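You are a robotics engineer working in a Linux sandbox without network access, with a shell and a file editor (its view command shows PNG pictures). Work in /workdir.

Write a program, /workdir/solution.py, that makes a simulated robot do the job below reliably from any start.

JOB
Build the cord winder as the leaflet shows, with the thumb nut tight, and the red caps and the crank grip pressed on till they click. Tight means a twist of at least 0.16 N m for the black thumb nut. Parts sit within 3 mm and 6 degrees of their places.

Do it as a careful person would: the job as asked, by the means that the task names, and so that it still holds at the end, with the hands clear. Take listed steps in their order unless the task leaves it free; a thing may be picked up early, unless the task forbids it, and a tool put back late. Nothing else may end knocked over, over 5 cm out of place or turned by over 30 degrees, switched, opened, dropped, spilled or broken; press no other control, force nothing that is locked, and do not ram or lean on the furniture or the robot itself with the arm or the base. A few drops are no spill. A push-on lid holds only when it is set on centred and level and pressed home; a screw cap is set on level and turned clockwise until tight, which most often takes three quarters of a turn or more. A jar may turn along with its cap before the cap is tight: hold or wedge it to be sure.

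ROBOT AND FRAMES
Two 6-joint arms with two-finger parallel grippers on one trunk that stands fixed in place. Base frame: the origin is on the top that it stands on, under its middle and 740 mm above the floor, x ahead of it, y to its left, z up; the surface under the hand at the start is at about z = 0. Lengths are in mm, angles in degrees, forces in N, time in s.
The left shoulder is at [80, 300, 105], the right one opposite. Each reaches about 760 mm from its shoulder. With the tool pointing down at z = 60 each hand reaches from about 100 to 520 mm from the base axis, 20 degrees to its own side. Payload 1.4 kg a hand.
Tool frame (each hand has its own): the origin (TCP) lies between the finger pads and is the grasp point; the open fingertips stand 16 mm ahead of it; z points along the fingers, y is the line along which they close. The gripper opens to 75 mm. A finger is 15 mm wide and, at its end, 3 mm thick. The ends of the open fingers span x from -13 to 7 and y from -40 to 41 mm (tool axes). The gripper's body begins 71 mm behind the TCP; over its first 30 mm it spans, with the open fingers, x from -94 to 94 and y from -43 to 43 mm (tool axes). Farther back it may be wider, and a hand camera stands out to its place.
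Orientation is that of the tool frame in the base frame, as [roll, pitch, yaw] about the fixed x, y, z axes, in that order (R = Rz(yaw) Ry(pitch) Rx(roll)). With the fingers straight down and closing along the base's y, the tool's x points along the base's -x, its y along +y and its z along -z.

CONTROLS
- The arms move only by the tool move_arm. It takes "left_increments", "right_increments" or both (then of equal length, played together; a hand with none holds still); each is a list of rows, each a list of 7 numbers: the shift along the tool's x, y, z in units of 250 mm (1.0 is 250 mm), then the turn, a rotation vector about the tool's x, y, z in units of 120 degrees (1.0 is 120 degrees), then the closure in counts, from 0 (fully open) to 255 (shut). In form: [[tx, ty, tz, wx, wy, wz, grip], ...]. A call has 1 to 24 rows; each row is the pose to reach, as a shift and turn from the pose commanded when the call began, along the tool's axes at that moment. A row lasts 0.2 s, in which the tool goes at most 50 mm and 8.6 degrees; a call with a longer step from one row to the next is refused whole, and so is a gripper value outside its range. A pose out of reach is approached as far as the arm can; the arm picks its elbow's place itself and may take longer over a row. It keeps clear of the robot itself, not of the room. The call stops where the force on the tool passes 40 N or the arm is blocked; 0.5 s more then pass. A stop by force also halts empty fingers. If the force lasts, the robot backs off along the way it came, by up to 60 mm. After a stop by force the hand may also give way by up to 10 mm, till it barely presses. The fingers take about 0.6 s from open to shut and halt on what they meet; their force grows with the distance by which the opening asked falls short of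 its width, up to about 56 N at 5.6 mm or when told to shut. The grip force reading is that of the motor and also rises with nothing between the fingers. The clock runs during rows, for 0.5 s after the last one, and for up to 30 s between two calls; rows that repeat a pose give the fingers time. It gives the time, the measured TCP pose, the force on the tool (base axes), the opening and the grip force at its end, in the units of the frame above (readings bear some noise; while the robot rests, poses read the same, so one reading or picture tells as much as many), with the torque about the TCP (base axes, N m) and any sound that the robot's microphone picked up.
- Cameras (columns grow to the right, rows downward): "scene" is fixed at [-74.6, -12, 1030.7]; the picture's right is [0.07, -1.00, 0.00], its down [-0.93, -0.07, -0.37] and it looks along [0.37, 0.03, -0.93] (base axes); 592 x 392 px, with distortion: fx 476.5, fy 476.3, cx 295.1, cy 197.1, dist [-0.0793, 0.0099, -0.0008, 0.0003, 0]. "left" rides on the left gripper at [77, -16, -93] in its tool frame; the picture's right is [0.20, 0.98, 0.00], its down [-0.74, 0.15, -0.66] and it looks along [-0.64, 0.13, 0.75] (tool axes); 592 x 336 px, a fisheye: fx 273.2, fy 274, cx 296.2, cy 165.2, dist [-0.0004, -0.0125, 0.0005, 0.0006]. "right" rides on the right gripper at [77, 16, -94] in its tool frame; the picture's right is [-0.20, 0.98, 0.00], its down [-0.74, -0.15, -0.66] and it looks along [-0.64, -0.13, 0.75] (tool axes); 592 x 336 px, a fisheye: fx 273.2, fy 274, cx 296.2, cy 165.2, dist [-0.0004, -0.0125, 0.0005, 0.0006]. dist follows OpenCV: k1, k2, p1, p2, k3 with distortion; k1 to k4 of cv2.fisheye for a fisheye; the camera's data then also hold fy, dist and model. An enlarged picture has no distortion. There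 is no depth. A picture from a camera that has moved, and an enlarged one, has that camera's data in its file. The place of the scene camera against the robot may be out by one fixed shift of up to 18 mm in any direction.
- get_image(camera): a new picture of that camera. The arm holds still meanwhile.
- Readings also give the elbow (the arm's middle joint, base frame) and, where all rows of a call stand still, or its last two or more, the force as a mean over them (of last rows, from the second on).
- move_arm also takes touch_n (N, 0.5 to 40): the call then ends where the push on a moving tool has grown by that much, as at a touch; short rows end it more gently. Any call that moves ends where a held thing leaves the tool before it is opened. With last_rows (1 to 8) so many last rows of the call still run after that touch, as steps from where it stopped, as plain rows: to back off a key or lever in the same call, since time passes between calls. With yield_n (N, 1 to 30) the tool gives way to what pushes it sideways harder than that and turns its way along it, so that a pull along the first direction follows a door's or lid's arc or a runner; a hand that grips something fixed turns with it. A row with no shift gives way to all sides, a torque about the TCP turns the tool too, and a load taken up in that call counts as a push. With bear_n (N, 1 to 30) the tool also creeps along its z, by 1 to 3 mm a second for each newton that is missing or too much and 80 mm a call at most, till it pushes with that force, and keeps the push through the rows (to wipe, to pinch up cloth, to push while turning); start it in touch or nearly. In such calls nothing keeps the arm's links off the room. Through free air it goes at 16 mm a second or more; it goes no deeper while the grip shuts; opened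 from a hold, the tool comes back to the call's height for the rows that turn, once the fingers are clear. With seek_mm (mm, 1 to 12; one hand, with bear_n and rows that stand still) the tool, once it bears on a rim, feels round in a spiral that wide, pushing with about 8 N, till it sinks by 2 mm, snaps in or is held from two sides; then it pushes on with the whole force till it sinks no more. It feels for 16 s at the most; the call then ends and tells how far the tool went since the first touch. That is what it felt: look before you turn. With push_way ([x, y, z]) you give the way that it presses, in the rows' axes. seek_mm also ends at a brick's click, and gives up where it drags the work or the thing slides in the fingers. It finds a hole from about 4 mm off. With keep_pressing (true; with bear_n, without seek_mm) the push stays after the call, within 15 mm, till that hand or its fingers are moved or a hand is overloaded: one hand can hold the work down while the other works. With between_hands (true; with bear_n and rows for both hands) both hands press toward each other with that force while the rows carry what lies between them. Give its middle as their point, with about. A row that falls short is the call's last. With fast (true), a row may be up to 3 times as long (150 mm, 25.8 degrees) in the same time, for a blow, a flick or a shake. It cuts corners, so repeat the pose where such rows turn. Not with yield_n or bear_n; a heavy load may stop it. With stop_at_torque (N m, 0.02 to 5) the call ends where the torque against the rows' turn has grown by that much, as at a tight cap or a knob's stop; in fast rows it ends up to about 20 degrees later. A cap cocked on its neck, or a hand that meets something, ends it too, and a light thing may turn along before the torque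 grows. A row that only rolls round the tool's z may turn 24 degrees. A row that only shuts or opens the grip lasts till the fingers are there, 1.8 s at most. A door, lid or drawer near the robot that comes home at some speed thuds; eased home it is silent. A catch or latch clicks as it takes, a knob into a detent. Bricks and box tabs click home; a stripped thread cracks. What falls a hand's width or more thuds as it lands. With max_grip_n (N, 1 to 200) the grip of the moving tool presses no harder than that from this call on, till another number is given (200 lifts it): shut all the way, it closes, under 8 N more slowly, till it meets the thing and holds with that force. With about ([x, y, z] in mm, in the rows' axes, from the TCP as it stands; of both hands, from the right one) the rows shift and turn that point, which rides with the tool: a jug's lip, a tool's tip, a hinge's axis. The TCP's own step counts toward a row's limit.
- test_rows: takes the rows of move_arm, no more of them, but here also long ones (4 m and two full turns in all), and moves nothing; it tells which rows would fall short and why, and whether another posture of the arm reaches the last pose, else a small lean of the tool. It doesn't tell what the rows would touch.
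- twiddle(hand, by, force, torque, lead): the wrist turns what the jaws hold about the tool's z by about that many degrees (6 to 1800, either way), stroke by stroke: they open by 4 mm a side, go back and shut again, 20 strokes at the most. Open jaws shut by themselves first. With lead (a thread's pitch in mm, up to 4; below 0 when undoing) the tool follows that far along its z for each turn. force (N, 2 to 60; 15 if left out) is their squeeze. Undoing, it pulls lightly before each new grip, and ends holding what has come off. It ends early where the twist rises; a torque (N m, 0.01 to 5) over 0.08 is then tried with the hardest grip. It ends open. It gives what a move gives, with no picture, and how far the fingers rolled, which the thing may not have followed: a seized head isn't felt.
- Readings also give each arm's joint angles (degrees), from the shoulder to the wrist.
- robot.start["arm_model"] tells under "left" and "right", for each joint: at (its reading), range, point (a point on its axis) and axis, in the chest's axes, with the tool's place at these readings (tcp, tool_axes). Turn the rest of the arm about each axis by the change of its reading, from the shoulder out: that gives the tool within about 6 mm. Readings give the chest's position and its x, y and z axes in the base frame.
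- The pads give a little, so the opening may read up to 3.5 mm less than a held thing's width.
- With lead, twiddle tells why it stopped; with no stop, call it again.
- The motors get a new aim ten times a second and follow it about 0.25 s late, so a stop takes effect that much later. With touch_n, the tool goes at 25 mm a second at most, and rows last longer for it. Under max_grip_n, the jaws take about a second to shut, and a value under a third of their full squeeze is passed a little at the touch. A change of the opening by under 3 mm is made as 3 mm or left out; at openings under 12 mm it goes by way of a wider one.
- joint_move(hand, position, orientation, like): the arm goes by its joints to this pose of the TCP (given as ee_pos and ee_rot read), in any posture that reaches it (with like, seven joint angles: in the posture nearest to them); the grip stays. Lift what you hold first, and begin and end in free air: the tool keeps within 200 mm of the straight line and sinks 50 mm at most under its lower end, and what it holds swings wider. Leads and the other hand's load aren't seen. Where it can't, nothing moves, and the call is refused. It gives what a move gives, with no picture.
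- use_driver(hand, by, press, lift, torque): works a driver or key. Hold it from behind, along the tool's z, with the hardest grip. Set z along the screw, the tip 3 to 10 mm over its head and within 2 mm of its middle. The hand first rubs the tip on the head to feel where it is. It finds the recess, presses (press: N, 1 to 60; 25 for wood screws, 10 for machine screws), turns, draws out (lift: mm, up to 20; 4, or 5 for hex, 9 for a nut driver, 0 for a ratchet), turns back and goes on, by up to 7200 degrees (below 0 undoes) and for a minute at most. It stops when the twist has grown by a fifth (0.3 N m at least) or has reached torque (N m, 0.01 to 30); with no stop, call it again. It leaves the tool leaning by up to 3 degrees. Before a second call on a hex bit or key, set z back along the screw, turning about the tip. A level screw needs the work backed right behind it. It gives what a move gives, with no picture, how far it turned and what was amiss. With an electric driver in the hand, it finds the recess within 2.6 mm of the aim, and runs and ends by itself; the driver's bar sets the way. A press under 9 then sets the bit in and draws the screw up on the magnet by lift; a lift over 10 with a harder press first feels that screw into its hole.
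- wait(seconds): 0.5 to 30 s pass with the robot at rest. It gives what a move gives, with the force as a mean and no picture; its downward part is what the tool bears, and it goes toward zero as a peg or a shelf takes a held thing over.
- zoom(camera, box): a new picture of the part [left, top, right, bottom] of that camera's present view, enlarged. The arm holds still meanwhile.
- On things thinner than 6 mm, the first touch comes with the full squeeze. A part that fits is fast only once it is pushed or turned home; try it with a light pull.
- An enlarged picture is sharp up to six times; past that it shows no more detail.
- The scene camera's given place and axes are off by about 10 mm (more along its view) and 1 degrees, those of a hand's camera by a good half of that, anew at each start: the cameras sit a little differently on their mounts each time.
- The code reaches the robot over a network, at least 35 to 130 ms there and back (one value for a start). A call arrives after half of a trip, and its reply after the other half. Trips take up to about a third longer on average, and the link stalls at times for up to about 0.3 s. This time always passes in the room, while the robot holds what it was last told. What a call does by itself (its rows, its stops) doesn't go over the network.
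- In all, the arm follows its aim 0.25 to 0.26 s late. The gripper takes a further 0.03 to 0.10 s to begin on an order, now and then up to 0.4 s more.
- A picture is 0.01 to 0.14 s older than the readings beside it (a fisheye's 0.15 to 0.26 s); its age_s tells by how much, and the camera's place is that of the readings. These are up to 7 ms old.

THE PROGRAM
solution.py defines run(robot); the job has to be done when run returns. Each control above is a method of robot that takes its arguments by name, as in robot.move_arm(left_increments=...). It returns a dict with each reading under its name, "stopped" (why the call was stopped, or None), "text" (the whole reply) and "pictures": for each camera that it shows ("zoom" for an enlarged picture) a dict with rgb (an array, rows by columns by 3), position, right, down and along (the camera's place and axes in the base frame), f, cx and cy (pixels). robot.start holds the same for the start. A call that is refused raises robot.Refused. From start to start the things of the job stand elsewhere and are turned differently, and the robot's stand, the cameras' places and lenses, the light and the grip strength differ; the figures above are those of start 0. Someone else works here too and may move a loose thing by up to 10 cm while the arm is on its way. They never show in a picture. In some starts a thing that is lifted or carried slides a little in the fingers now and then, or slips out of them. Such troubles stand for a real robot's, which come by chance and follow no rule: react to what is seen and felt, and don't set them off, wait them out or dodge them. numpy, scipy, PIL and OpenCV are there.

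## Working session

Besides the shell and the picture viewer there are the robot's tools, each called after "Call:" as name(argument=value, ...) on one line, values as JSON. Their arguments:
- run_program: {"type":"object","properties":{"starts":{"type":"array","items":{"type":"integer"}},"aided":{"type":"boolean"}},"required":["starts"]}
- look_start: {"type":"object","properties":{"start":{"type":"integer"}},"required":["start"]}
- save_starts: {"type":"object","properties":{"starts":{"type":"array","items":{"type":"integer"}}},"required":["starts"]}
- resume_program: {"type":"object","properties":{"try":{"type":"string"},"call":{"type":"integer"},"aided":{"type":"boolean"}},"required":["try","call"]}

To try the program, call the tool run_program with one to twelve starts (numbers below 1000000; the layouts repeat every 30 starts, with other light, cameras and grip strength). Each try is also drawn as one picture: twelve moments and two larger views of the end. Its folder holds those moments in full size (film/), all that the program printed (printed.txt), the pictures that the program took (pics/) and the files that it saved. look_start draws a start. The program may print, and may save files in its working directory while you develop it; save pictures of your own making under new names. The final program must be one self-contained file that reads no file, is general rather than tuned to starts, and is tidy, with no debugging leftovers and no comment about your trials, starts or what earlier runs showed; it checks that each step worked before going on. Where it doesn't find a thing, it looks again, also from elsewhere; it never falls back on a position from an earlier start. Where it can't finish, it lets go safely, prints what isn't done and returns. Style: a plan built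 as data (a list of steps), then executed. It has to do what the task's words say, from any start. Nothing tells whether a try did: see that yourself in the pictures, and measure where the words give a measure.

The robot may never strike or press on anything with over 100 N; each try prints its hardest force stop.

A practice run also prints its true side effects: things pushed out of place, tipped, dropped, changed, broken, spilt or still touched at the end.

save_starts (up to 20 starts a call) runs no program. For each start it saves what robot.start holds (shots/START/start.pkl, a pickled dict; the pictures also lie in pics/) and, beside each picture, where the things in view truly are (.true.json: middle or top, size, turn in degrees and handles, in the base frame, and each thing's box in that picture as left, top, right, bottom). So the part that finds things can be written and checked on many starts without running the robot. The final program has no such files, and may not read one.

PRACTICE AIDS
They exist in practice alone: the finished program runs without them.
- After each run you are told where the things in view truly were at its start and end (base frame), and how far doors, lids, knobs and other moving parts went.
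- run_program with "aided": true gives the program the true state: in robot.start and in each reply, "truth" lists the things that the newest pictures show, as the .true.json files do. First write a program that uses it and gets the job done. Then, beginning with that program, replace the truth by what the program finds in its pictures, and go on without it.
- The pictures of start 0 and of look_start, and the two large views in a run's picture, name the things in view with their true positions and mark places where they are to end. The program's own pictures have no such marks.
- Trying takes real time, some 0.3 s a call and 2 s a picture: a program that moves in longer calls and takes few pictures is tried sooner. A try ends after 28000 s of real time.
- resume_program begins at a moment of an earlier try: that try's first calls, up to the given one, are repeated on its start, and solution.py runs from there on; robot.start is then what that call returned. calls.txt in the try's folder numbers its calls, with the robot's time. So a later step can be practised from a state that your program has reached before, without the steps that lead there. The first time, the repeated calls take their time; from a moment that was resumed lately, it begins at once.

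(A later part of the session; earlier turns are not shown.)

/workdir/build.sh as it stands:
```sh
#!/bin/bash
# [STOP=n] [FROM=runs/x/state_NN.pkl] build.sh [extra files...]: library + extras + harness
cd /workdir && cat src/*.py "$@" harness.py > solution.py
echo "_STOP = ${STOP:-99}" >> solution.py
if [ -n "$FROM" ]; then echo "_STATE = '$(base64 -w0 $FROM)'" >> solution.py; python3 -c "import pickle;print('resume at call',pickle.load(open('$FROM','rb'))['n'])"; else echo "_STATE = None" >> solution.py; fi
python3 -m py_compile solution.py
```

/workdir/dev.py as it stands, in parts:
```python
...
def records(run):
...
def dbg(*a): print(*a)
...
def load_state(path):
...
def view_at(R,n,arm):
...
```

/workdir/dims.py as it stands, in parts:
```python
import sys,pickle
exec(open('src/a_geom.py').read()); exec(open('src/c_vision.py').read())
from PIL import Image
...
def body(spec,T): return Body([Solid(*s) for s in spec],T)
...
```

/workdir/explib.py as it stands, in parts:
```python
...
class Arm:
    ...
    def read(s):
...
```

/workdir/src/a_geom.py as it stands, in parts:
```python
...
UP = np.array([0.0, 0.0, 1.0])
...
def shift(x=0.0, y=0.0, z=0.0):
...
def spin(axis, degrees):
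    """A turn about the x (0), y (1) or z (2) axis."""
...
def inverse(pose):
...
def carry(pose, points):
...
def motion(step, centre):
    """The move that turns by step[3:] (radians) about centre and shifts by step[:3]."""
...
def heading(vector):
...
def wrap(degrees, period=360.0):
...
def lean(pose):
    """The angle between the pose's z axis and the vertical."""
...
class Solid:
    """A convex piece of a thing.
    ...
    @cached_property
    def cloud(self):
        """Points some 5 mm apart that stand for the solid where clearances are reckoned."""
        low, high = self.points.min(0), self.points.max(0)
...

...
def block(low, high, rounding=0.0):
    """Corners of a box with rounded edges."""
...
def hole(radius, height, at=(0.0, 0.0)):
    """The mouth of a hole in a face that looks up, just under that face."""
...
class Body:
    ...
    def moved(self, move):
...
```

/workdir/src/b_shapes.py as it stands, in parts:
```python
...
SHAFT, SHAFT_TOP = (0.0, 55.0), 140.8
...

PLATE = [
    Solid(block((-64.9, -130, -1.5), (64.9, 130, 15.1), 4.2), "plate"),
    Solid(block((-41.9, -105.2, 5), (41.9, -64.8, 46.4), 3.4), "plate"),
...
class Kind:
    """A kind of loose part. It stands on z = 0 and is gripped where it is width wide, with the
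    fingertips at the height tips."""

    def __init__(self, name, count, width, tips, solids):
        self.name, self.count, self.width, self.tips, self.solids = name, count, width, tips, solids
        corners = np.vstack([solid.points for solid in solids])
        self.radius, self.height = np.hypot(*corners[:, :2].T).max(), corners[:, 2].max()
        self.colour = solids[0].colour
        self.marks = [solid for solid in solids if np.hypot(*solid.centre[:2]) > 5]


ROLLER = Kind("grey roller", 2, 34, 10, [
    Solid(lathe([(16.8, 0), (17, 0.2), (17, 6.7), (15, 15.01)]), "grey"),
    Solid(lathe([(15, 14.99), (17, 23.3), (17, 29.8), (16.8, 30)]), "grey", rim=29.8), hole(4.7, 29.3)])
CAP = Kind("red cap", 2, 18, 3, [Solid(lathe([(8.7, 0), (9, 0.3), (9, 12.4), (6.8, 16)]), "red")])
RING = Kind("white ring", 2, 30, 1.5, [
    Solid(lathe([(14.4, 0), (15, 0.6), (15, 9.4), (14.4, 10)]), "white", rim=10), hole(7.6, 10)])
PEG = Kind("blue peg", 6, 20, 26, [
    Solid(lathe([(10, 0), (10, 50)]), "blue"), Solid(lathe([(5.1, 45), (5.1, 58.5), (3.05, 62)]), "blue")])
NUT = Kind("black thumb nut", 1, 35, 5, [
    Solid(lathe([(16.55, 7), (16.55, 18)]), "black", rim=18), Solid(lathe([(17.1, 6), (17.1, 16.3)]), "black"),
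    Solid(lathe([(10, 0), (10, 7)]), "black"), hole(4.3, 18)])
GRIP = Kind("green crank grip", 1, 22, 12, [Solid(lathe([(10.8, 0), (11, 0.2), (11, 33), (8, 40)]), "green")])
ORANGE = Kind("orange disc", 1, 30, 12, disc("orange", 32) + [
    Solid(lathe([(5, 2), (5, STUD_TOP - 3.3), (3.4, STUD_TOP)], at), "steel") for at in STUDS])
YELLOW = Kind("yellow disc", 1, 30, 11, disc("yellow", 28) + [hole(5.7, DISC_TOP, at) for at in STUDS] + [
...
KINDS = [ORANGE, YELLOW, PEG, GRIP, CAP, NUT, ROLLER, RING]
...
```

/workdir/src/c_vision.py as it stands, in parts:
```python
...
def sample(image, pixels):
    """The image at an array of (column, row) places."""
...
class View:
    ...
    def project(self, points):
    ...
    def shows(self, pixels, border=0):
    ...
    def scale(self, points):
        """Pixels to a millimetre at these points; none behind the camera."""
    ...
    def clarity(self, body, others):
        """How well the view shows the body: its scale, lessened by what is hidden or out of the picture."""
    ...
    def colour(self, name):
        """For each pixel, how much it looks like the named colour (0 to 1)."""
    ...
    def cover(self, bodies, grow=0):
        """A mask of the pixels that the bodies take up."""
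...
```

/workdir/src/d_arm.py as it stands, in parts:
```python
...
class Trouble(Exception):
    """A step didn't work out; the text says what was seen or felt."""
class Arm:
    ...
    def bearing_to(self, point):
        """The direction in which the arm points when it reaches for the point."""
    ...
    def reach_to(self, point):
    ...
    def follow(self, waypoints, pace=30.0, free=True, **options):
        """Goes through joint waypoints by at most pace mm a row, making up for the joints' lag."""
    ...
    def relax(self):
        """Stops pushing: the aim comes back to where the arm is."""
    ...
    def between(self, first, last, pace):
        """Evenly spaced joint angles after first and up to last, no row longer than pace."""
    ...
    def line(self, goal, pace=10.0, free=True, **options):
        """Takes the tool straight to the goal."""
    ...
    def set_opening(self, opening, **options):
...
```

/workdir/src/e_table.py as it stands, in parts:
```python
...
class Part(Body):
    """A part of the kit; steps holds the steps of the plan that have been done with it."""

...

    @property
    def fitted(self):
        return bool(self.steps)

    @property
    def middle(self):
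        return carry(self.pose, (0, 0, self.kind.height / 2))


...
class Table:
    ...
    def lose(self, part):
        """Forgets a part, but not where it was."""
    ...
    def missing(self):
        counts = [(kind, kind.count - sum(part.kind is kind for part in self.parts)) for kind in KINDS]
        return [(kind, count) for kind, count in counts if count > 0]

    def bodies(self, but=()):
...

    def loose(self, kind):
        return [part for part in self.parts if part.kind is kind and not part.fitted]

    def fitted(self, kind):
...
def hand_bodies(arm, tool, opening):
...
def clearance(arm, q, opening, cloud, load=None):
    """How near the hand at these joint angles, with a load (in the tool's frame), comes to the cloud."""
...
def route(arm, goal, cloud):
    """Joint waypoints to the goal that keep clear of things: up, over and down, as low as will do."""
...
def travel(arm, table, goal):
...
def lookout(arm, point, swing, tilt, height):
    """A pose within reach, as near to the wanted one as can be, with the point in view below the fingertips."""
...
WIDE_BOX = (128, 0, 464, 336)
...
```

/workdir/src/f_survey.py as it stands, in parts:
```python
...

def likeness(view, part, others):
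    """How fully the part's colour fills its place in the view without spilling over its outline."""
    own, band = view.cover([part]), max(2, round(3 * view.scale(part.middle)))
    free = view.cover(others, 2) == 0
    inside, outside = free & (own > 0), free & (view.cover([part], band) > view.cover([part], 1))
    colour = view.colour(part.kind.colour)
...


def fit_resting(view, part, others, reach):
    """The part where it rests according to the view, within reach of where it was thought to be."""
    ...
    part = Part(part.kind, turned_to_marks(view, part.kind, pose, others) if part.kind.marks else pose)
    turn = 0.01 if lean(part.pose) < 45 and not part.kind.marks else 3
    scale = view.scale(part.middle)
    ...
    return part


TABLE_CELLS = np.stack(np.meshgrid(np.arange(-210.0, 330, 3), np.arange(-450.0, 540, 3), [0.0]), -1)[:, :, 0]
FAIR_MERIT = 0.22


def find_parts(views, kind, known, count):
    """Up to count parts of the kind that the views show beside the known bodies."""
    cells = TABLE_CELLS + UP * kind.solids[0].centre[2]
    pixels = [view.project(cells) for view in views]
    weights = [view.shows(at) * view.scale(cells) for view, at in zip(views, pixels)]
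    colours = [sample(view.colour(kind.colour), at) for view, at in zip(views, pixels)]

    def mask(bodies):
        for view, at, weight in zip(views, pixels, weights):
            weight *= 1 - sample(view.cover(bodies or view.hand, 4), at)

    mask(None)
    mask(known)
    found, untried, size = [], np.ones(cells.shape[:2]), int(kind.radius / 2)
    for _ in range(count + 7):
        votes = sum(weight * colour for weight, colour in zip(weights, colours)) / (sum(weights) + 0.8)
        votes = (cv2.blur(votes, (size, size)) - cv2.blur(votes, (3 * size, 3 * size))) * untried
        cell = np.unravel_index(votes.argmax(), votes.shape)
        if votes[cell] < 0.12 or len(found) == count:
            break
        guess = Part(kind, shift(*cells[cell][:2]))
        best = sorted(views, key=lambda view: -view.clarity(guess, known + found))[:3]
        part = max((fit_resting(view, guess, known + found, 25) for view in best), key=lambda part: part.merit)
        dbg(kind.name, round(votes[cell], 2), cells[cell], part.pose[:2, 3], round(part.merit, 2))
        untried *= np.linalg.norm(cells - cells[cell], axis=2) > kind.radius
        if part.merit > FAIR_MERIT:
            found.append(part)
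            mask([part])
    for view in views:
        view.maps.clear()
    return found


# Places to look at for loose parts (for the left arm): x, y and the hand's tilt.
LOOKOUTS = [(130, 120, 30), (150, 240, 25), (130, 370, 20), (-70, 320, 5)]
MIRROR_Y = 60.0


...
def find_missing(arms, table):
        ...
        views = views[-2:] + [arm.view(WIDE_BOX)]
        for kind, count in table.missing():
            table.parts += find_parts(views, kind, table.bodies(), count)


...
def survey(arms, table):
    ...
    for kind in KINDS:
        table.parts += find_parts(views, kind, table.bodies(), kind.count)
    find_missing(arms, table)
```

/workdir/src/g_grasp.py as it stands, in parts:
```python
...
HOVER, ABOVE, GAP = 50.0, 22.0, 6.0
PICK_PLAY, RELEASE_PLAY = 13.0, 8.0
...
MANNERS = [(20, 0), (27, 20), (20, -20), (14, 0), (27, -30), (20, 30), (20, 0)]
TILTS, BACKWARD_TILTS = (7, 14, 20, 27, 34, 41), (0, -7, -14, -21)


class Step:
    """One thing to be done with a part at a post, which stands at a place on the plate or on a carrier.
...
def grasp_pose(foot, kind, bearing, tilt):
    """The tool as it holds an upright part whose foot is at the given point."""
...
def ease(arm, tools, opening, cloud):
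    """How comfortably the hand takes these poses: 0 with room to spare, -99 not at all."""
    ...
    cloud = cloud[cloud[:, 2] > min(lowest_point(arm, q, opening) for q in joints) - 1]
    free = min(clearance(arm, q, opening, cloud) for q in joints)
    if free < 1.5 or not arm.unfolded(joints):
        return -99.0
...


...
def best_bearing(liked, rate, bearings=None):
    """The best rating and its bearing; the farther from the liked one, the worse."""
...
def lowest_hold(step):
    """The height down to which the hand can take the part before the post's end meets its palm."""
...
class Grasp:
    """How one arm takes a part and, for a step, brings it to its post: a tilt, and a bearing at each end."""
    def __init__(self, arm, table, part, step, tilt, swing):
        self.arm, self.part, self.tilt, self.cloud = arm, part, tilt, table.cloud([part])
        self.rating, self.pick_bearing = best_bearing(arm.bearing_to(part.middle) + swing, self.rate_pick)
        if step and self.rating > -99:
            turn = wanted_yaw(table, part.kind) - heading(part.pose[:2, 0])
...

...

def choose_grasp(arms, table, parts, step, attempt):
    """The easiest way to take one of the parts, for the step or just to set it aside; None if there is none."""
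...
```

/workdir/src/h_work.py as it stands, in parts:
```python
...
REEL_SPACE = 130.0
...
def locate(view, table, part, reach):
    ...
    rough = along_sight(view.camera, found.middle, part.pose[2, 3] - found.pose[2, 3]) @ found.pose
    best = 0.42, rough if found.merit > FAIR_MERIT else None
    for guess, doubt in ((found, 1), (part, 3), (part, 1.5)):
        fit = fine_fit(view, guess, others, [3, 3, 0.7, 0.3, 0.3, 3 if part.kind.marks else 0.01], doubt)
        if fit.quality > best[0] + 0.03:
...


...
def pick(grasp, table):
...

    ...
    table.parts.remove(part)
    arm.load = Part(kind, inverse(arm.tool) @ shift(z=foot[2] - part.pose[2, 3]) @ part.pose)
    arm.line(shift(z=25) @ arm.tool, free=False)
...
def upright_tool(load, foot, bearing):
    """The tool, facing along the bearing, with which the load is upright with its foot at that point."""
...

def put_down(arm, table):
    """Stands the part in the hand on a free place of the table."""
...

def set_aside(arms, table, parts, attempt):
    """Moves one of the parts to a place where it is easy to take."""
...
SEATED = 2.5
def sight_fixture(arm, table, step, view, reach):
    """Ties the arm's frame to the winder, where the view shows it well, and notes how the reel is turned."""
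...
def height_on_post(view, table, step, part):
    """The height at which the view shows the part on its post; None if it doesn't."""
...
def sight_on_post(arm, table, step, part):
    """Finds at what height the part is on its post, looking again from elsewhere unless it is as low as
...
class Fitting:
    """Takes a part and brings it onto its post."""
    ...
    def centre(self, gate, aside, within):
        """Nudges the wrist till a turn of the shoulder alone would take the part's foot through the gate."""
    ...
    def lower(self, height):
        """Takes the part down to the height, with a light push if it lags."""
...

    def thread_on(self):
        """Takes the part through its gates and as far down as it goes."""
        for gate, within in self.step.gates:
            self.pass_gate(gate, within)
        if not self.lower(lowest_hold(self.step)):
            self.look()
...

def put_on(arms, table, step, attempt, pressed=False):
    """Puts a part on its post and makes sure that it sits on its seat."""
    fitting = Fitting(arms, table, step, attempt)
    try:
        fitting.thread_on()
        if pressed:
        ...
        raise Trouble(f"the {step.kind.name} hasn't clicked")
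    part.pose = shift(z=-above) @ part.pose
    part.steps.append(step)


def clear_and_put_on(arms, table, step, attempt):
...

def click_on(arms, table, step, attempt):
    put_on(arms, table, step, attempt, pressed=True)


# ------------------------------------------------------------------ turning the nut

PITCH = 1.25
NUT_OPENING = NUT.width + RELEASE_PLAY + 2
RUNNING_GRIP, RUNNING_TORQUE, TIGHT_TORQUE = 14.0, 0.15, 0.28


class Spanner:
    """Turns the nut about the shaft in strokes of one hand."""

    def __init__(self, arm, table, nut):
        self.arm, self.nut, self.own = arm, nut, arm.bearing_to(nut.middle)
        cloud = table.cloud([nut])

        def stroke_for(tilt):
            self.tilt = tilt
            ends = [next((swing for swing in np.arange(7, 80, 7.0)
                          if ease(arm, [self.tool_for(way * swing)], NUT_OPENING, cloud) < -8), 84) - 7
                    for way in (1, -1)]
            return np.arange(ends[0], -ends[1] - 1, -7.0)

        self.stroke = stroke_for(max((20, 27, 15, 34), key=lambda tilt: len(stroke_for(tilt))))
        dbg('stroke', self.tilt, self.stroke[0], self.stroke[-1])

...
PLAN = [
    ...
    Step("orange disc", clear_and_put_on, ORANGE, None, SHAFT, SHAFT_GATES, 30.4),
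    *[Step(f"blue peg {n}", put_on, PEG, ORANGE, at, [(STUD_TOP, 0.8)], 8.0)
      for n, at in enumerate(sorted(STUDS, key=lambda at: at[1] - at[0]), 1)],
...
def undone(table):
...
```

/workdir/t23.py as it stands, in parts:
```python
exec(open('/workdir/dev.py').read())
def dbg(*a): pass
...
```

```bash
cd /workdir && python3 - <<'EOF'
def sub(p, old, new, n=1):
    s=open(p).read(); assert s.count(old)==n, (p, old, s.count(old)); open(p,'w').write(s.replace(old,new))

# ---- shapes
p='src/b_shapes.py'
sub(p,'''PLATE = [
''','''TABLE_TOP = Body([Solid(block((-210, -450, -20), (330, 540, 0)))], np.eye(4))
PLATE = [
''')
sub(p,'''    """A kind of loose part. It stands on z = 0 and is gripped where it is width wide, with the
    fingertips at the height tips."""

    def __init__(self, name, count, width, tips, solids):
        self.name, self.count, self.width, self.tips, self.solids = name, count, width, tips, solids
        corners = np.vstack([solid.points for solid in solids])
        self.radius, self.height = np.hypot(*corners[:, :2].T).max(), corners[:, 2].max()
        self.colour = solids[0].colour
        self.marks = [solid for solid in solids if np.hypot(*solid.centre[:2]) > 5]
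''','''    """A kind of loose part. It stands on z = 0 and is gripped where it is width wide, with the
    fingertips at the height tips. It may also come to rest turned over by the angles in falls."""

    def __init__(self, name, count, width, tips, solids, falls=()):
        self.name, self.count, self.width, self.tips, self.solids = name, count, width, tips, solids
        corners = np.vstack([solid.points for solid in solids])
        self.radius, self.height = np.hypot(*corners[:, :2].T).max(), corners[:, 2].max()
        self.footprint = np.ptp(corners[corners[:, 2] < 0.1, 0])
        self.colour = solids[0].colour
        self.marks = [solid for solid in solids if np.hypot(*solid.centre[:2]) > 5]
        self.upright, self.turn, self.lying = self, np.eye(4), False
        self.postures = [self] + [Fallen(self, degrees) for degrees in falls]


class Fallen(Kind):
    """A kind as it rests on its side, its top toward x, or upside down; turn is the upright kind's pose in it."""

    def __init__(self, upright, degrees):
        turn = spin(1, degrees) @ shift(z=-0.6 * upright.height)
        low, high = np.percentile(Body(upright.solids, turn).corners()[:, 2], (0, 100))
        turn = shift(z=-low) @ turn
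        solids = [Solid(carry(turn, solid.points), solid.colour) for solid in upright.solids + [hole(4.7, 0)]]
        super().__init__(upright.name, 0, upright.width, max((high - low) / 2 - 6.5, 2.5), solids)
        self.upright, self.turn, self.lying, self.marks = upright, turn, degrees == 90, []
''')
sub(p,'''rim=29.8), hole(4.7, 29.3)])''','''rim=29.8), hole(4.7, 29.3)], [90])''')
sub(p,'''(6.8, 16)]), "red")])''','''(6.8, 16)]), "red")], [90, 180])''')
sub(p,'''(3.05, 62)]), "blue")])''','''(3.05, 62)]), "blue")], [90])''')
sub(p,'''hole(4.3, 18)])''','''hole(4.3, 18)], [90, 180])''')
sub(p,'''(8, 40)]), "green")])''','''(8, 40)]), "green")], [90])''')

# ---- table
p='src/e_table.py'
sub(p,'''    @property
    def middle(self):
        return carry(self.pose, (0, 0, self.kind.height / 2))
''','''    @property
    def fallen(self):
        return self.kind is not self.kind.upright

    @property
    def middle(self):
        return carry(self.pose, (0, 0, self.kind.height / 2))
''')
sub(p,'sum(part.kind is kind for part in self.parts)','sum(part.kind.upright is kind for part in self.parts)')
sub(p,'if part.kind is kind and not part.fitted]','if part.kind.upright is kind and not part.fitted]')
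sub(p,'''    def loose(self, kind):''','''    def floors(self):
        """The flat pieces on which a part may have come to rest."""
        discs = [part for part in self.parts if part.kind.marks]
        return [Body(body.solids[:1], body.pose) for body in (TABLE_TOP, self.plate, *discs)]

    def loose(self, kind):''')

# ---- survey
p='src/f_survey.py'
sub(p,'''    free = view.cover(others, 2) == 0
''','''    free = view.cover(rising(others, part.pose[2, 3]), 2) == 0
''')
sub(p,'''def likeness(view, part, others):''','''def rising(bodies, level):
    """Those pieces of the bodies that rise above the level."""
    pieces = [Body([solid], body.pose) for body in bodies for solid in body.solids]
    return [piece for piece in pieces if piece.corners()[:, 2].max() > level + 2]


def likeness(view, part, others):''')
sub(p,"turn = 0.01 if lean(part.pose) < 45 and not part.kind.marks else 3","turn = 3 if part.kind.marks or part.kind.lying else 0.01")
s=open(p).read(); a=s.index('TABLE_CELLS ='); b=s.index('# Places to look at')
s=s[:a]+'''FAIR_MERIT = 0.22


def recognise(views, postures, place, others):
    """The part near the place, in that one of the postures which the clearest views bear out best."""
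    views = sorted(views, key=lambda view: -view.clarity(Part(postures[0], shift(*place)), others))[:3]
    parts = [fit_resting(view, Part(posture, shift(*place) @ spin(2, yaw)), others, 25)
             for posture in postures for yaw in range(0, 360, 20 if posture.lying else 360)
             for view in views[:1 if posture.lying else 3]]
    return max(parts, key=lambda part: part.merit - 0.1 * part.fallen)


def find_parts(views, postures, floor, known, count):
    """Up to count parts of one kind that the views show on the floor, beside the known bodies."""
    kind, low, high = postures[0], floor.corners().min(0), floor.corners().max(0)
    places = np.stack(np.meshgrid(np.arange(low[0], high[0], 3), np.arange(low[1], high[1], 3), high[2]), -1)[:, :, 0]
    cells = places + UP * np.mean([posture.solids[0].centre[2] for posture in postures])
    pixels = [view.project(cells) for view in views]
    weights = [view.shows(at) * view.scale(cells) for view, at in zip(views, pixels)]
    colours = [sample(view.colour(kind.colour), at) for view, at in zip(views, pixels)]

    def mask(bodies):
        for view, at, weight in zip(views, pixels, weights):
            weight *= 1 - sample(view.cover(bodies + view.hand, 4), at)

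    mask(rising(known, high[2]))
    found, untried, size = [], floor.covers(places).astype(float), int(kind.radius / 2)
    for _ in range(count + 7):
        votes = sum(weight * colour for weight, colour in zip(weights, colours)) / (sum(weights) + 0.8)
        votes = (cv2.blur(votes, (size, size)) - cv2.blur(votes, (3 * size, 3 * size))) * untried
        cell = np.unravel_index(votes.argmax(), votes.shape)
        if votes[cell] < 0.12 or len(found) == count:
            break
        part = recognise(views, postures, places[cell], known + found)
        dbg(kind.name, round(votes[cell], 2), places[cell], part.pose[:2, 3], round(part.merit, 2), part.fallen * ('lying %.0f' % heading(part.pose[:2, 0]) if part.kind.lying else 'upside down'))
        untried *= np.linalg.norm(places - places[cell], axis=2) > kind.radius
        if part.merit > FAIR_MERIT + 0.1 * (part.fallen or high[2] > 0):
            found.append(part)
            mask([part])
    for view in views:
        view.maps.clear()
    return found


'''+s[b:]
open(p,'w').write(s)
sub(p,'''        for kind, count in table.missing():
            table.parts += find_parts(views, kind, table.bodies(), count)
''','''        for floor in table.floors():
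            for kind, count in table.missing():
                table.parts += find_parts(views, kind.postures, floor, table.bodies(), count)
''')
sub(p,"find_parts(views, kind, table.bodies(), kind.count)","find_parts(views, [kind], TABLE_TOP, table.bodies(), kind.count)")
sub('src/a_geom.py','''    def cloud(self):
        return carry(self.pose, np.vstack([solid.cloud''','''    def covers(self, points):
        """Which of the points lie within the body's outline, as seen from above."""
        sides = ConvexHull(self.corners()[:, :2]).equations
        return (points[..., :2] @ sides[:, :2].T + sides[:, 2]).max(-1) <= 0

    def cloud(self):
        return carry(self.pose, np.vstack([solid.cloud''')

# ---- grasp
p='src/g_grasp.py'
sub(p,'''(0, -7, -14, -21)
''','''(0, -7, -14, -21)
# A fallen part is taken with this tilt, from the side of its top, and put down with the opposite one.
RIGHTING_TILT = 45
''')
sub(p,'''    free = min(clearance(arm, q, opening, cloud) for q in joints)
''','''    backs = [body.corners()[:, 2].min() for tool in tools for body in hand_bodies(arm, tool, opening)[2:]]
    free = min(*backs, *(clearance(arm, q, opening, cloud) for q in joints))
''')
sub(p,'''        self.rating, self.pick_bearing = best_bearing(arm.bearing_to(part.middle) + swing, self.rate_pick)
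''','''        along = heading(part.pose[:2, 0]) + np.array([180] if tilt == RIGHTING_TILT else [180, 0])
        self.rating, self.pick_bearing = best_bearing(
            arm.bearing_to(part.middle) + swing, self.rate_pick, along if part.kind.lying else None)
''')
s=open(p).read(); a=s.index('def choose_grasp')
s=s[:a]+'''def tilts_for(part, step, liked):
    """The tilts with which the part may be taken, each with its cost, the best liked first."""
    tilts = sorted(TILTS if step else TILTS + BACKWARD_TILTS, key=lambda tilt: abs(tilt - liked - 2))
    costs = [(tilt, ((tilt - liked) / 12) ** 2 + 12 * part.fallen) for tilt in tilts]
    if part.fallen:
        return [] if step else [(RIGHTING_TILT, 0)] + costs
    return costs


def choose_grasp(arms, table, parts, step, attempt):
    """The easiest way to take one of the parts, for the step or just to set it aside; None if there is none."""
    options = sorted(((arm, part) for part in parts for arm in arms),
                     key=lambda option: option[0].reach_to(option[1].middle))
    (liked, swing), best = MANNERS[attempt], None
    for arm, part in options:
        for tilt, cost in tilts_for(part, step, liked):
            grasp = Grasp(arm, table, part, step, tilt, swing)
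            grasp.rating -= cost
            if best is None or grasp.rating > best.rating:
                best = grasp
            if best.rating > -2.5:
                return best
    return best if best and best.rating > -45 else None
'''
open(p,'w').write(s)

# ---- work
p='src/h_work.py'
sub(p,'''    best = 0.42, rough if found.merit > FAIR_MERIT else None
''','''    best = 0.42, rough if found.merit > FAIR_MERIT else None
    turn = 3 if part.kind.marks or part.kind.lying else 0.01
''')
sub(p,"[3, 3, 0.7, 0.3, 0.3, 3 if part.kind.marks else 0.01]","[3, 3, 0.7, 0.3, 0.3, turn]")
sub(p,"arm.load = Part(kind, inverse(arm.tool) @ shift(z=foot[2] - part.pose[2, 3]) @ part.pose)","arm.load = Part(kind.upright, inverse(arm.tool) @ shift(z=foot[2] - part.pose[2, 3]) @ part.pose @ kind.turn)")
s=open(p).read(); a=s.index('def put_down'); b=s.index('def set_aside')
s=s[:a]+'''def ways_down(load):
    """The load in each posture in which the hand can put it down, the best first.

    Where that takes a steep tilt, it is put down leaning by a part of what would topple it.
    """
    across = heading(load.pose[1, :2])
    for posture in load.kind.postures:
        for roll in (across - 90, across + 90)[:1 + posture.lying]:
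            pose = load.pose @ spin(2, roll * (len(load.kind.postures) > 1)) @ inverse(posture.turn)
            tilt = heading((-pose[2, 2], -pose[0, 2]))
            leaning = 0.4 * math.atan2(posture.footprint, posture.height) * np.sign(tilt) * (abs(tilt) > 42 or tilt < -30)
            if abs(tilt) < 62:
                pose = motion([0, 0, 0, 0, -leaning, 0], pose[:3, 3]) @ pose
                yield Part(posture, pose @ shift(z=-abs(leaning) * posture.footprint / 2))


def free_place(arm, load, cloud):
    """A place on the table and a bearing for putting the load down, so that it can be taken again; or None."""
    places = np.array([(x, y, 0.0) for x in range(-100, 200, 15) for y in range(-310, 390, 15)
                       if math.dist((x, y), SHAFT) > REEL_SPACE + 15])
    room = cKDTree(cloud[:, :2]).query(places[:, :2])[0] - load.kind.radius
    merits = np.minimum(room, 60) - 0.2 * np.abs(np.linalg.norm(places[:, :2] - arm.foot, axis=1) - 330)

    def rate(foot, bearing):
        tools = [upright_tool(load, foot + UP * z, bearing) for z in (0, 30)]
        if load.fallen:
            again = heading((tools[0] @ load.pose)[:2, 0]) + 180 if load.kind.lying else bearing
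            tools += [grasp_pose(foot, load.kind, again, RIGHTING_TILT) @ shift(z=-back) for back in (0, HOVER)]
        return ease(arm, tools, load.kind.width + PICK_PLAY, cloud)

    for foot in places[np.argsort(-merits)][:80]:
        rating, bearing = best_bearing(arm.bearing_to(foot), lambda bearing: rate(foot, bearing))
        if rating > -8:
            return foot, bearing
    return None


def put_down(arm, table):
    """Puts the part in the hand down on a free place of the table, as nearly upright as the hold allows."""
    for load in ways_down(arm.load):
        place = free_place(arm, load, table.cloud())
        if place:
            break
    else:
        raise Trouble(f"there is no free place for the {arm.load.kind.name}")
    foot, bearing = place
    travel(arm, table, upright_tool(load, foot + UP * 25, bearing))
    arm.line(upright_tool(load, foot - UP * 3, bearing), pace=4, free=False)
    arm.relax()
    pose, arm.load = arm.tool @ load.pose, None
    dbg('put down', load.kind.name, load.kind.upright.postures.index(load.kind), pose[:3, 3], 'lean %.1f' % lean(pose), 'bearing %.0f tilt %.0f' % (bearing, 180 - lean(arm.tool)))
    table.parts.append(Part(load.kind, shift(*pose[:2, 3]) @ spin(2, heading(pose[:2, 0]))))
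    arm.set_opening(load.kind.width + PICK_PLAY)
    arm.line(shift(z=15) @ arm.tool @ shift(z=-20))


'''+s[b:]
open(p,'w').write(s)
EOF
cat > t24.py <<'EOF'
exec(open('/workdir/dev.py').read())
arms,table=load_state('runs/030_start66/state_00.pkl')
for kind in KINDS:
    for P in kind.postures: print(P.name,P.lying,'tips %.1f r %.1f h %.1f foot %.1f'%(P.tips,P.radius,P.height,P.footprint))
for kind in (PEG,GRIP,CAP,NUT,ROLLER):
  for P in kind.postures:
    for bearing,tilt in ((0,45),(0,20),(180,20),(0,-21)):
        pose=spin(2,180 if P.lying else 37)
        tool=grasp_pose(np.zeros(3),P,bearing,tilt)
        load=Part(kind,inverse(tool)@pose@P.turn); out=[]
        for l in ways_down(load):
            arm=arms[0 if kind is PEG else 1]; t=time.time(); pl=free_place(arm,l,table.cloud()); T=upright_tool(l,np.zeros(3),0)
            real=load.moved(T)
            out.append('P%d tilt %.0f low %.1f lean %.0f -> %s %.1fs'%(kind.postures.index(l.kind),heading((-T[2,2],T[0,2])),real.corners()[:,2].min(),lean(real.pose),pl and (pl[0][:2],round(wrap(pl[1]-arm.bearing_to(pl[0])))),time.time()-t))
        print(kind.name,kind.postures.index(P),bearing,tilt,out)
EOF
python3 t24.py
```

```text
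orange disc False tips 12.0 r 75.0 h 32.0 foot 148.6
yellow disc False tips 11.0 r 75.0 h 28.0 foot 148.6
blue peg False tips 26.0 r 10.0 h 62.0 foot 20.0
blue peg True tips 3.5 r 38.5 h 20.0 foot 50.0
green crank grip False tips 12.0 r 11.0 h 40.0 foot 21.6
green crank grip True tips 4.5 r 26.3 h 22.0 foot 32.8
red cap False tips 3.0 r 9.0 h 16.0 foot 17.4
red cap True tips 2.5 r 13.0 h 18.0 foot 12.1
red cap False tips 2.5 r 9.0 h 16.0 foot 13.6
black thumb nut False tips 5.0 r 17.1 h 18.0 foot 20.0
black thumb nut True tips 10.6 r 18.0 h 34.2 foot 10.3
black thumb nut False tips 2.5 r 17.1 h 18.0 foot 33.1
grey roller False tips 10.0 r 17.0 h 30.0 foot 33.6
grey roller True tips 10.5 r 24.6 h 34.0 foot 29.6
white ring False tips 1.5 r 15.0 h 10.0 foot 28.8
blue peg 0 0 45 ['P0 tilt 38 low 0.0 lean 7 -> (array([155., 380.]), 0) 0.1s', 'P1 tilt -18 low -5.1 lean 63 -> (array([155., 380.]), 100) 0.0s']
blue peg 0 0 20 ['P0 tilt 20 low -0.0 lean 0 -> (array([155., 380.]), 0) 0.0s']
blue peg 0 180 20 ['P0 tilt 20 low -0.0 lean 0 -> (array([155., 380.]), 0) 0.0s']
blue peg 0 0 -21 ['P0 tilt -21 low -0.0 lean 0 -> (array([155., 380.]), -90) 0.0s']
blue peg 1 0 45 ['P0 tilt -38 low 0.0 lean 7 -> (array([155., 380.]), 100) 0.0s', 'P1 tilt 18 low -5.1 lean 63 -> (array([155., 380.]), -10) 0.0s']
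blue peg 1 0 20 ['P1 tilt 20 low -0.0 lean 90 -> (array([155., 380.]), -10) 0.0s']
blue peg 1 180 20 ['P1 tilt 20 low -0.0 lean 90 -> (array([155., 380.]), 100) 0.0s']
blue peg 1 0 -21 ['P1 tilt -21 low -0.0 lean 90 -> (array([155., 380.]), -80) 0.0s']
green crank grip 0 0 45 ['P0 tilt 34 low 0.0 lean 11 -> (array([ 185., -310.]), 0) 0.0s', 'P1 tilt -23 low -2.7 lean 68 -> (array([ 185., -310.]), -100) 0.0s']
green crank grip 0 0 20 ['P0 tilt 20 low -0.0 lean 0 -> (array([ 185., -310.]), 0) 0.0s']
green crank grip 0 180 20 ['P0 tilt 20 low -0.0 lean 0 -> (array([ 185., -310.]), 0) 0.0s']
green crank grip 0 0 -21 ['P0 tilt -21 low -0.0 lean 0 -> (array([ 185., -310.]), -90) 0.0s']
green crank grip 1 0 45 ['P0 tilt -34 low 0.0 lean 11 -> (array([ 185., -310.]), -100) 0.0s', 'P1 tilt 23 low -2.7 lean 68 -> (array([ 185., -310.]), -10) 0.0s']
green crank grip 1 0 20 ['P1 tilt 20 low -0.0 lean 90 -> (array([ 185., -310.]), -10) 0.0s']
green crank grip 1 180 20 ['P1 tilt 20 low -0.0 lean 90 -> (array([ 185., -310.]), -100) 0.0s']
green crank grip 1 0 -21 ['P1 tilt -21 low -0.0 lean 90 -> (array([ 170., -310.]), 80) 0.2s']
red cap 0 0 45 ['P0 tilt 26 low 0.1 lean 19 -> (array([ 185., -295.]), 0) 0.0s', 'P1 tilt -31 low -0.7 lean 76 -> (array([ 185., -310.]), -100) 0.0s']
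red cap 0 0 20 ['P0 tilt 20 low -0.0 lean 0 -> (array([ 185., -295.]), 0) 0.0s']
red cap 0 180 20 ['P0 tilt 20 low -0.0 lean 0 -> (array([ 185., -295.]), 0) 0.0s']
red cap 0 0 -21 ['P0 tilt -21 low -0.0 lean 0 -> (array([ 185., -295.]), -90) 0.0s']
red cap 1 0 45 ['P0 tilt -26 low 0.1 lean 19 -> (array([ 185., -295.]), -90) 0.0s', 'P1 tilt 31 low -0.7 lean 76 -> (array([ 185., -310.]), -20) 0.0s']
red cap 1 0 20 ['P1 tilt 20 low -0.0 lean 90 -> (array([ 185., -310.]), -20) 0.0s']
red cap 1 180 20 ['P1 tilt 20 low -0.0 lean 90 -> (array([ 185., -310.]), -100) 0.0s']
red cap 1 0 -21 ['P1 tilt -21 low -0.0 lean 90 -> (array([ 185., -250.]), -80) 0.2s']
red cap 2 0 45 ['P1 tilt -31 low 0.8 lean 104 -> (array([   5., -175.]), -50) 1.0s', 'P2 tilt 29 low 0.0 lean 164 -> (array([ 185., -295.]), -20) 0.1s']
red cap 2 0 20 ['P2 tilt 20 low -0.0 lean 180 -> (array([ 185., -295.]), -20) 0.1s']
red cap 2 180 20 ['P2 tilt 20 low -0.0 lean 180 -> (array([ 185., -295.]), -20) 0.1s']
red cap 2 0 -21 ['P2 tilt -21 low -0.0 lean 180 -> (array([ 185., -250.]), -80) 0.2s']
black thumb nut 0 0 45 ['P0 tilt 26 low 0.1 lean 19 -> (array([ 185., -310.]), 0) 0.0s', 'P1 tilt -38 low 0.1 lean 83 -> (array([ 185., -310.]), -100) 0.0s']
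black thumb nut 0 0 20 ['P0 tilt 20 low -0.0 lean 0 -> (array([ 185., -310.]), 0) 0.0s']
black thumb nut 0 180 20 ['P0 tilt 20 low -0.0 lean 0 -> (array([ 185., -310.]), 0) 0.0s']
black thumb nut 0 0 -21 ['P0 tilt -21 low -0.0 lean 0 -> (array([ 185., -310.]), -90) 0.0s']
black thumb nut 1 0 45 ['P0 tilt -26 low 0.1 lean 19 -> (array([ 185., -310.]), -90) 0.0s', 'P1 tilt 38 low 0.0 lean 83 -> (array([ 185., -310.]), 0) 0.0s']
black thumb nut 1 0 20 ['P1 tilt 20 low -0.0 lean 90 -> (array([ 185., -310.]), 0) 0.0s']
black thumb nut 1 180 20 ['P1 tilt 20 low -0.0 lean 90 -> (array([ 185., -310.]), -100) 0.0s']
black thumb nut 1 0 -21 ['P1 tilt -21 low -0.0 lean 90 -> (array([ 170., -310.]), 80) 0.2s']
black thumb nut 2 0 45 ['P1 tilt -38 low -0.0 lean 97 -> (array([-100., -175.]), -40) 1.1s', 'P2 tilt 20 low 0.2 lean 155 -> (array([ 185., -310.]), -20) 0.0s']
black thumb nut 2 0 20 ['P2 tilt 20 low -0.0 lean 180 -> (array([ 185., -310.]), -20) 0.1s']
black thumb nut 2 180 20 ['P2 tilt 20 low -0.0 lean 180 -> (array([ 185., -310.]), -20) 0.0s']
black thumb nut 2 0 -21 ['P2 tilt -21 low -0.0 lean 180 -> (array([ 185., -250.]), -80) 0.2s']
grey roller 0 0 45 ['P0 tilt 26 low 0.1 lean 19 -> (array([ 185., -310.]), 0) 0.0s', 'P1 tilt -29 low -0.8 lean 74 -> (array([ 185., -310.]), -100) 0.0s']
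grey roller 0 0 20 ['P0 tilt 20 low -0.0 lean 0 -> (array([ 185., -310.]), 0) 0.0s']
grey roller 0 180 20 ['P0 tilt 20 low -0.0 lean 0 -> (array([ 185., -310.]), 0) 0.0s']
grey roller 0 0 -21 ['P0 tilt -21 low -0.0 lean 0 -> (array([ 185., -310.]), -90) 0.0s']
grey roller 1 0 45 ['P0 tilt -26 low 0.1 lean 19 -> (array([ 185., -310.]), -90) 0.0s', 'P1 tilt 29 low -0.8 lean 74 -> (array([ 185., -310.]), 0) 0.0s']
grey roller 1 0 20 ['P1 tilt 20 low -0.0 lean 90 -> (array([ 185., -310.]), 0) 0.0s']
grey roller 1 180 20 ['P1 tilt 20 low -0.0 lean 90 -> (array([ 185., -310.]), -100) 0.0s']
grey roller 1 0 -21 ['P1 tilt -21 low -0.0 lean 90 -> (array([ 170., -310.]), 80) 0.2s']
```

```bash
cd /workdir && python3 - <<'EOF'
def sub(p, old, new, n=1):
    s=open(p).read(); assert s.count(old)==n, (p, old, s.count(old)); open(p,'w').write(s.replace(old,new))
p='src/h_work.py'
s=open(p).read(); a=s.index('    across = heading(load.pose[1, :2])'); b=s.index('def free_place')
s=s[:a]+'''    level = load.pose @ spin(2, heading(load.pose[1, :2]) - 90) if len(load.kind.postures) > 1 else load.pose
    for posture in load.kind.postures:
        for roll in (0, 180)[:1 + posture.lying]:
            pose = level @ spin(2, roll) @ inverse(posture.turn)
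            tilt, leeway = heading(-pose[[2, 0], 2]), 0.4 * heading((posture.height, posture.footprint))
            leaning = math.radians(np.clip(tilt - np.clip(tilt, -25, 41), -leeway, leeway))
            if abs(tilt) < 62:
                pose = motion([0, 0, 0, 0, -leaning, 0], pose[:3, 3]) @ pose
                yield Part(posture, pose @ shift(z=-abs(leaning) * posture.footprint / 2))


'''+s[b:]
open(p,'w').write(s)
sub(p,'''    def thread_on(self):
        """Takes the part through its gates and as far down as it goes."""''','''    def thread_on(self, spare):
        """Takes the part through its gates and as far down as it goes, but for so many mm."""''')
sub(p,"if not self.lower(lowest_hold(self.step)):","if not self.lower(lowest_hold(self.step) + spare):")
sub(p,'''def put_on(arms, table, step, attempt, pressed=False):
    """Puts a part on its post and makes sure that it sits on its seat."""''','''def put_on(arms, table, step, attempt, pressed=False, spare=0.0):
    """Puts a part on its post and makes sure that it sits on its seat; gives the arm that did it."""''')
sub(p,"fitting.thread_on()","fitting.thread_on(spare)")
sub(p,'''    part.pose = shift(z=-above) @ part.pose
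    part.steps.append(step)
''','''    part.pose = shift(z=-above) @ part.pose
    part.steps.append(step)
    return fitting.arm
''')
sub(p,'''def click_on(arms, table, step, attempt):
    put_on(arms, table, step, attempt, pressed=True)
''','''def click_on(arms, table, step, attempt):
    put_on(arms, table, step, attempt, pressed=True)


def set_peg(arms, table, step, attempt):
    """Lets a peg slide the last bit, so as not to rock the disc, and makes sure that the others still stand."""
    others = table.fitted(PEG)
    arm = put_on(arms, table, step, attempt, spare=0.0 if attempt > 1 else 4.5)
    if others:
        travel(arm, table, lookout(arm, (*SHAFT, 60), 0, 25, 200))
        view = arm.view(WIDE_BOX)
        sight_fixture(arm, table, step, view, 3)
    for peg in others:
        done = peg.steps[0]
        height = height_on_post(view, table, done, peg)
        if height is None or height > done.seat + SEATED:
            check_again(arm, table, done, peg)


def check_again(arm, table, step, part):
    """Looks at a fitted part from other sides; its step is undone if it is off its seat."""
    above = sight_on_post(arm, table, step, part) - step.seat
    if above > SEATED:
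        part.steps.clear()
        raise Trouble(f"the {part.kind.name} has come {above:.0f} mm off its seat")
    part.pose = shift(z=-above) @ part.pose
''')
sub(p,'Step(f"blue peg {n}", put_on,','Step(f"blue peg {n}", set_peg,')
EOF
python3 t24.py | sed -n '16,31p' | cut -c1-150; grep -n "def lookout" -A14 src/e_table.py | head -3
```

```text
blue peg 0 0 45 ['P0 tilt 41 low 0.0 lean 4 -> (array([155., 380.]), 0) 0.1s', 'P1 tilt -25 low -4.0 lean 70 -> (array([155., 380.]), 100) 0.0s']
blue peg 0 0 20 ['P0 tilt 20 low -0.0 lean 0 -> (array([155., 380.]), 0) 0.0s']
blue peg 0 180 20 ['P0 tilt 20 low -0.0 lean 0 -> (array([155., 380.]), 0) 0.0s']
blue peg 0 0 -21 ['P0 tilt -21 low -0.0 lean 0 -> (array([155., 380.]), -90) 0.0s']
blue peg 1 0 45 ['P0 tilt -38 low 0.0 lean 7 -> (array([155., 380.]), 100) 0.0s', 'P1 tilt 41 low -0.8 lean 86 -> (array([155., 380.]), -10) 0.0s']
blue peg 1 0 20 ['P1 tilt 20 low -0.0 lean 90 -> (array([155., 380.]), -10) 0.0s']
blue peg 1 180 20 ['P1 tilt 20 low -0.0 lean 90 -> (array([155., 380.]), 100) 0.0s']
blue peg 1 0 -21 ['P1 tilt -21 low -0.0 lean 90 -> (array([155., 380.]), -80) 0.0s']
green crank grip 0 0 45 ['P0 tilt 41 low 0.0 lean 4 -> (array([ 185., -310.]), 0) 0.0s', 'P1 tilt -25 low -2.4 lean 70 -> (array([ 185., -310.]), -100
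green crank grip 0 0 20 ['P0 tilt 20 low -0.0 lean 0 -> (array([ 185., -310.]), 0) 0.0s']
green crank grip 0 180 20 ['P0 tilt 20 low -0.0 lean 0 -> (array([ 185., -310.]), 0) 0.0s']
green crank grip 0 0 -21 ['P0 tilt -21 low -0.0 lean 0 -> (array([ 185., -310.]), -90) 0.0s']
green crank grip 1 0 45 ['P0 tilt -34 low 0.0 lean 11 -> (array([ 185., -310.]), -100) 0.0s', 'P1 tilt 41 low -0.5 lean 86 -> (array([ 185., -310.]), 
green crank grip 1 0 20 ['P1 tilt 20 low -0.0 lean 90 -> (array([ 185., -310.]), -10) 0.0s']
green crank grip 1 180 20 ['P1 tilt 20 low -0.0 lean 90 -> (array([ 185., -310.]), -100) 0.0s']
green crank grip 1 0 -21 ['P1 tilt -21 low -0.0 lean 90 -> (array([ 170., -310.]), 80) 0.2s']
154:def lookout(arm, point, swing, tilt, height):
155-    """A pose within reach, as near to the wanted one as can be, with the point in view below the fingertips."""
156-    changes = [(more, up) for more in range(-45, 31, 3) for up in range(-60, 31, 10) if height + up >= 120]
```

```bash
cd /workdir && cat > t25.py <<'EOF'
exec(open('/workdir/dev.py').read())
R=records('030_start65'); arms,table=load_state('runs/030_start65/state_12.pkl')
v=view_at(R,345,arms[0]); sight_fixture(arms[0],table,PLAN[11],v,3)
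for peg in table.fitted(PEG): height_on_post(v,table,peg.steps[0],peg)
table.lose([p for p in table.fitted(PEG) if p.steps[0] is PLAN[9]][0])
t=time.time()
for floor in table.floors():
    for kind,count in table.missing(): table.parts+=find_parts([v],kind.postures,floor,table.bodies(),count)
print(time.time()-t)
print(choose_grasp(arms,table,table.loose(PEG),None,0))
EOF
python3 t25.py
cat > x7.py <<'EOF'
# practice only: lets chosen parts slip out of the hand on their way
_DROPS = {}; _plain_travel = travel; _plain_look = Fitting.look
def _slip(arm):
    dbg('SABOTAGE', arm.load.kind.name, carry(arm.tool, arm.load.pose[:3, 3]))
    arm.set_opening(arm.load.kind.width + 10); arm.set_opening(0); arm.robot.wait(seconds=1.0)
    T = arm.robot.get_image(camera='scene').get('truth') or []; T = T['things'] if isinstance(T, dict) else T
    dbg('TRUTH', [(t['name'], np.array(t['centre']) - [333, -60, 0], t['tilt']) for t in T if t['tilt'] > 5 and t['name'] != 'leaflet'])
    raise Trouble('the held thing left the tool (practice)')
def travel(arm, table, goal):
    if not _DROPS:
        rng = np.random.default_rng(int(abs(table.plate is None and arm.aim[0, 3] * 10)) + _SEED)
        _DROPS[None] = 0
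        for group in ([0, 1], [2], [3], [4, 13], [6, 7, 8], [9, 10, 11], [14], [16]):
            if rng.random() < 0.75: _DROPS[int(rng.choice(group))] = rng.uniform(0.05, 0.9)
        dbg('DROPS', _DROPS)
    index = PLAN.index(undone(table)[0]) if arm.load else -1
    if index in _DROPS and arm.load.kind is PLAN[index].kind:
        way = [arm.joints] + route(arm, goal, table.cloud())
        path = [q for a, b in zip(way, way[1:]) for q in arm.between(a, b, 22.0)]
        arm.follow(path[:max(1, int(_DROPS.pop(index) * len(path)))], 40)
        _slip(arm)
    _plain_travel(arm, table, goal)
_SEED = 1
EOF
./build.sh x7.py
```

```text
fixture q 0.88 n 331 [ 0.53 -0.93 -0.75] [-0.06 -0.1  -0.18]
   reel q 0.81 [-0.12  0.14  0.05] [ 0.23 -0.06 -0.61] rough 1
SEATED blue peg 1 q 0.67 +0.1
SEATED blue peg 2 q 0.82 -0.2
SEATED blue peg 3 q 0.82 -0.3
SEATED blue peg 4 q 0.35 None
SEATED blue peg 5 q 0.81 -0.2
SEATED blue peg 6 q 0.75 -0.2
blue peg 0.36 [-41.99  46.01  38.4 ] [-25.54  67.92] 0.4 lying 63
1.2454376220703125
None
```

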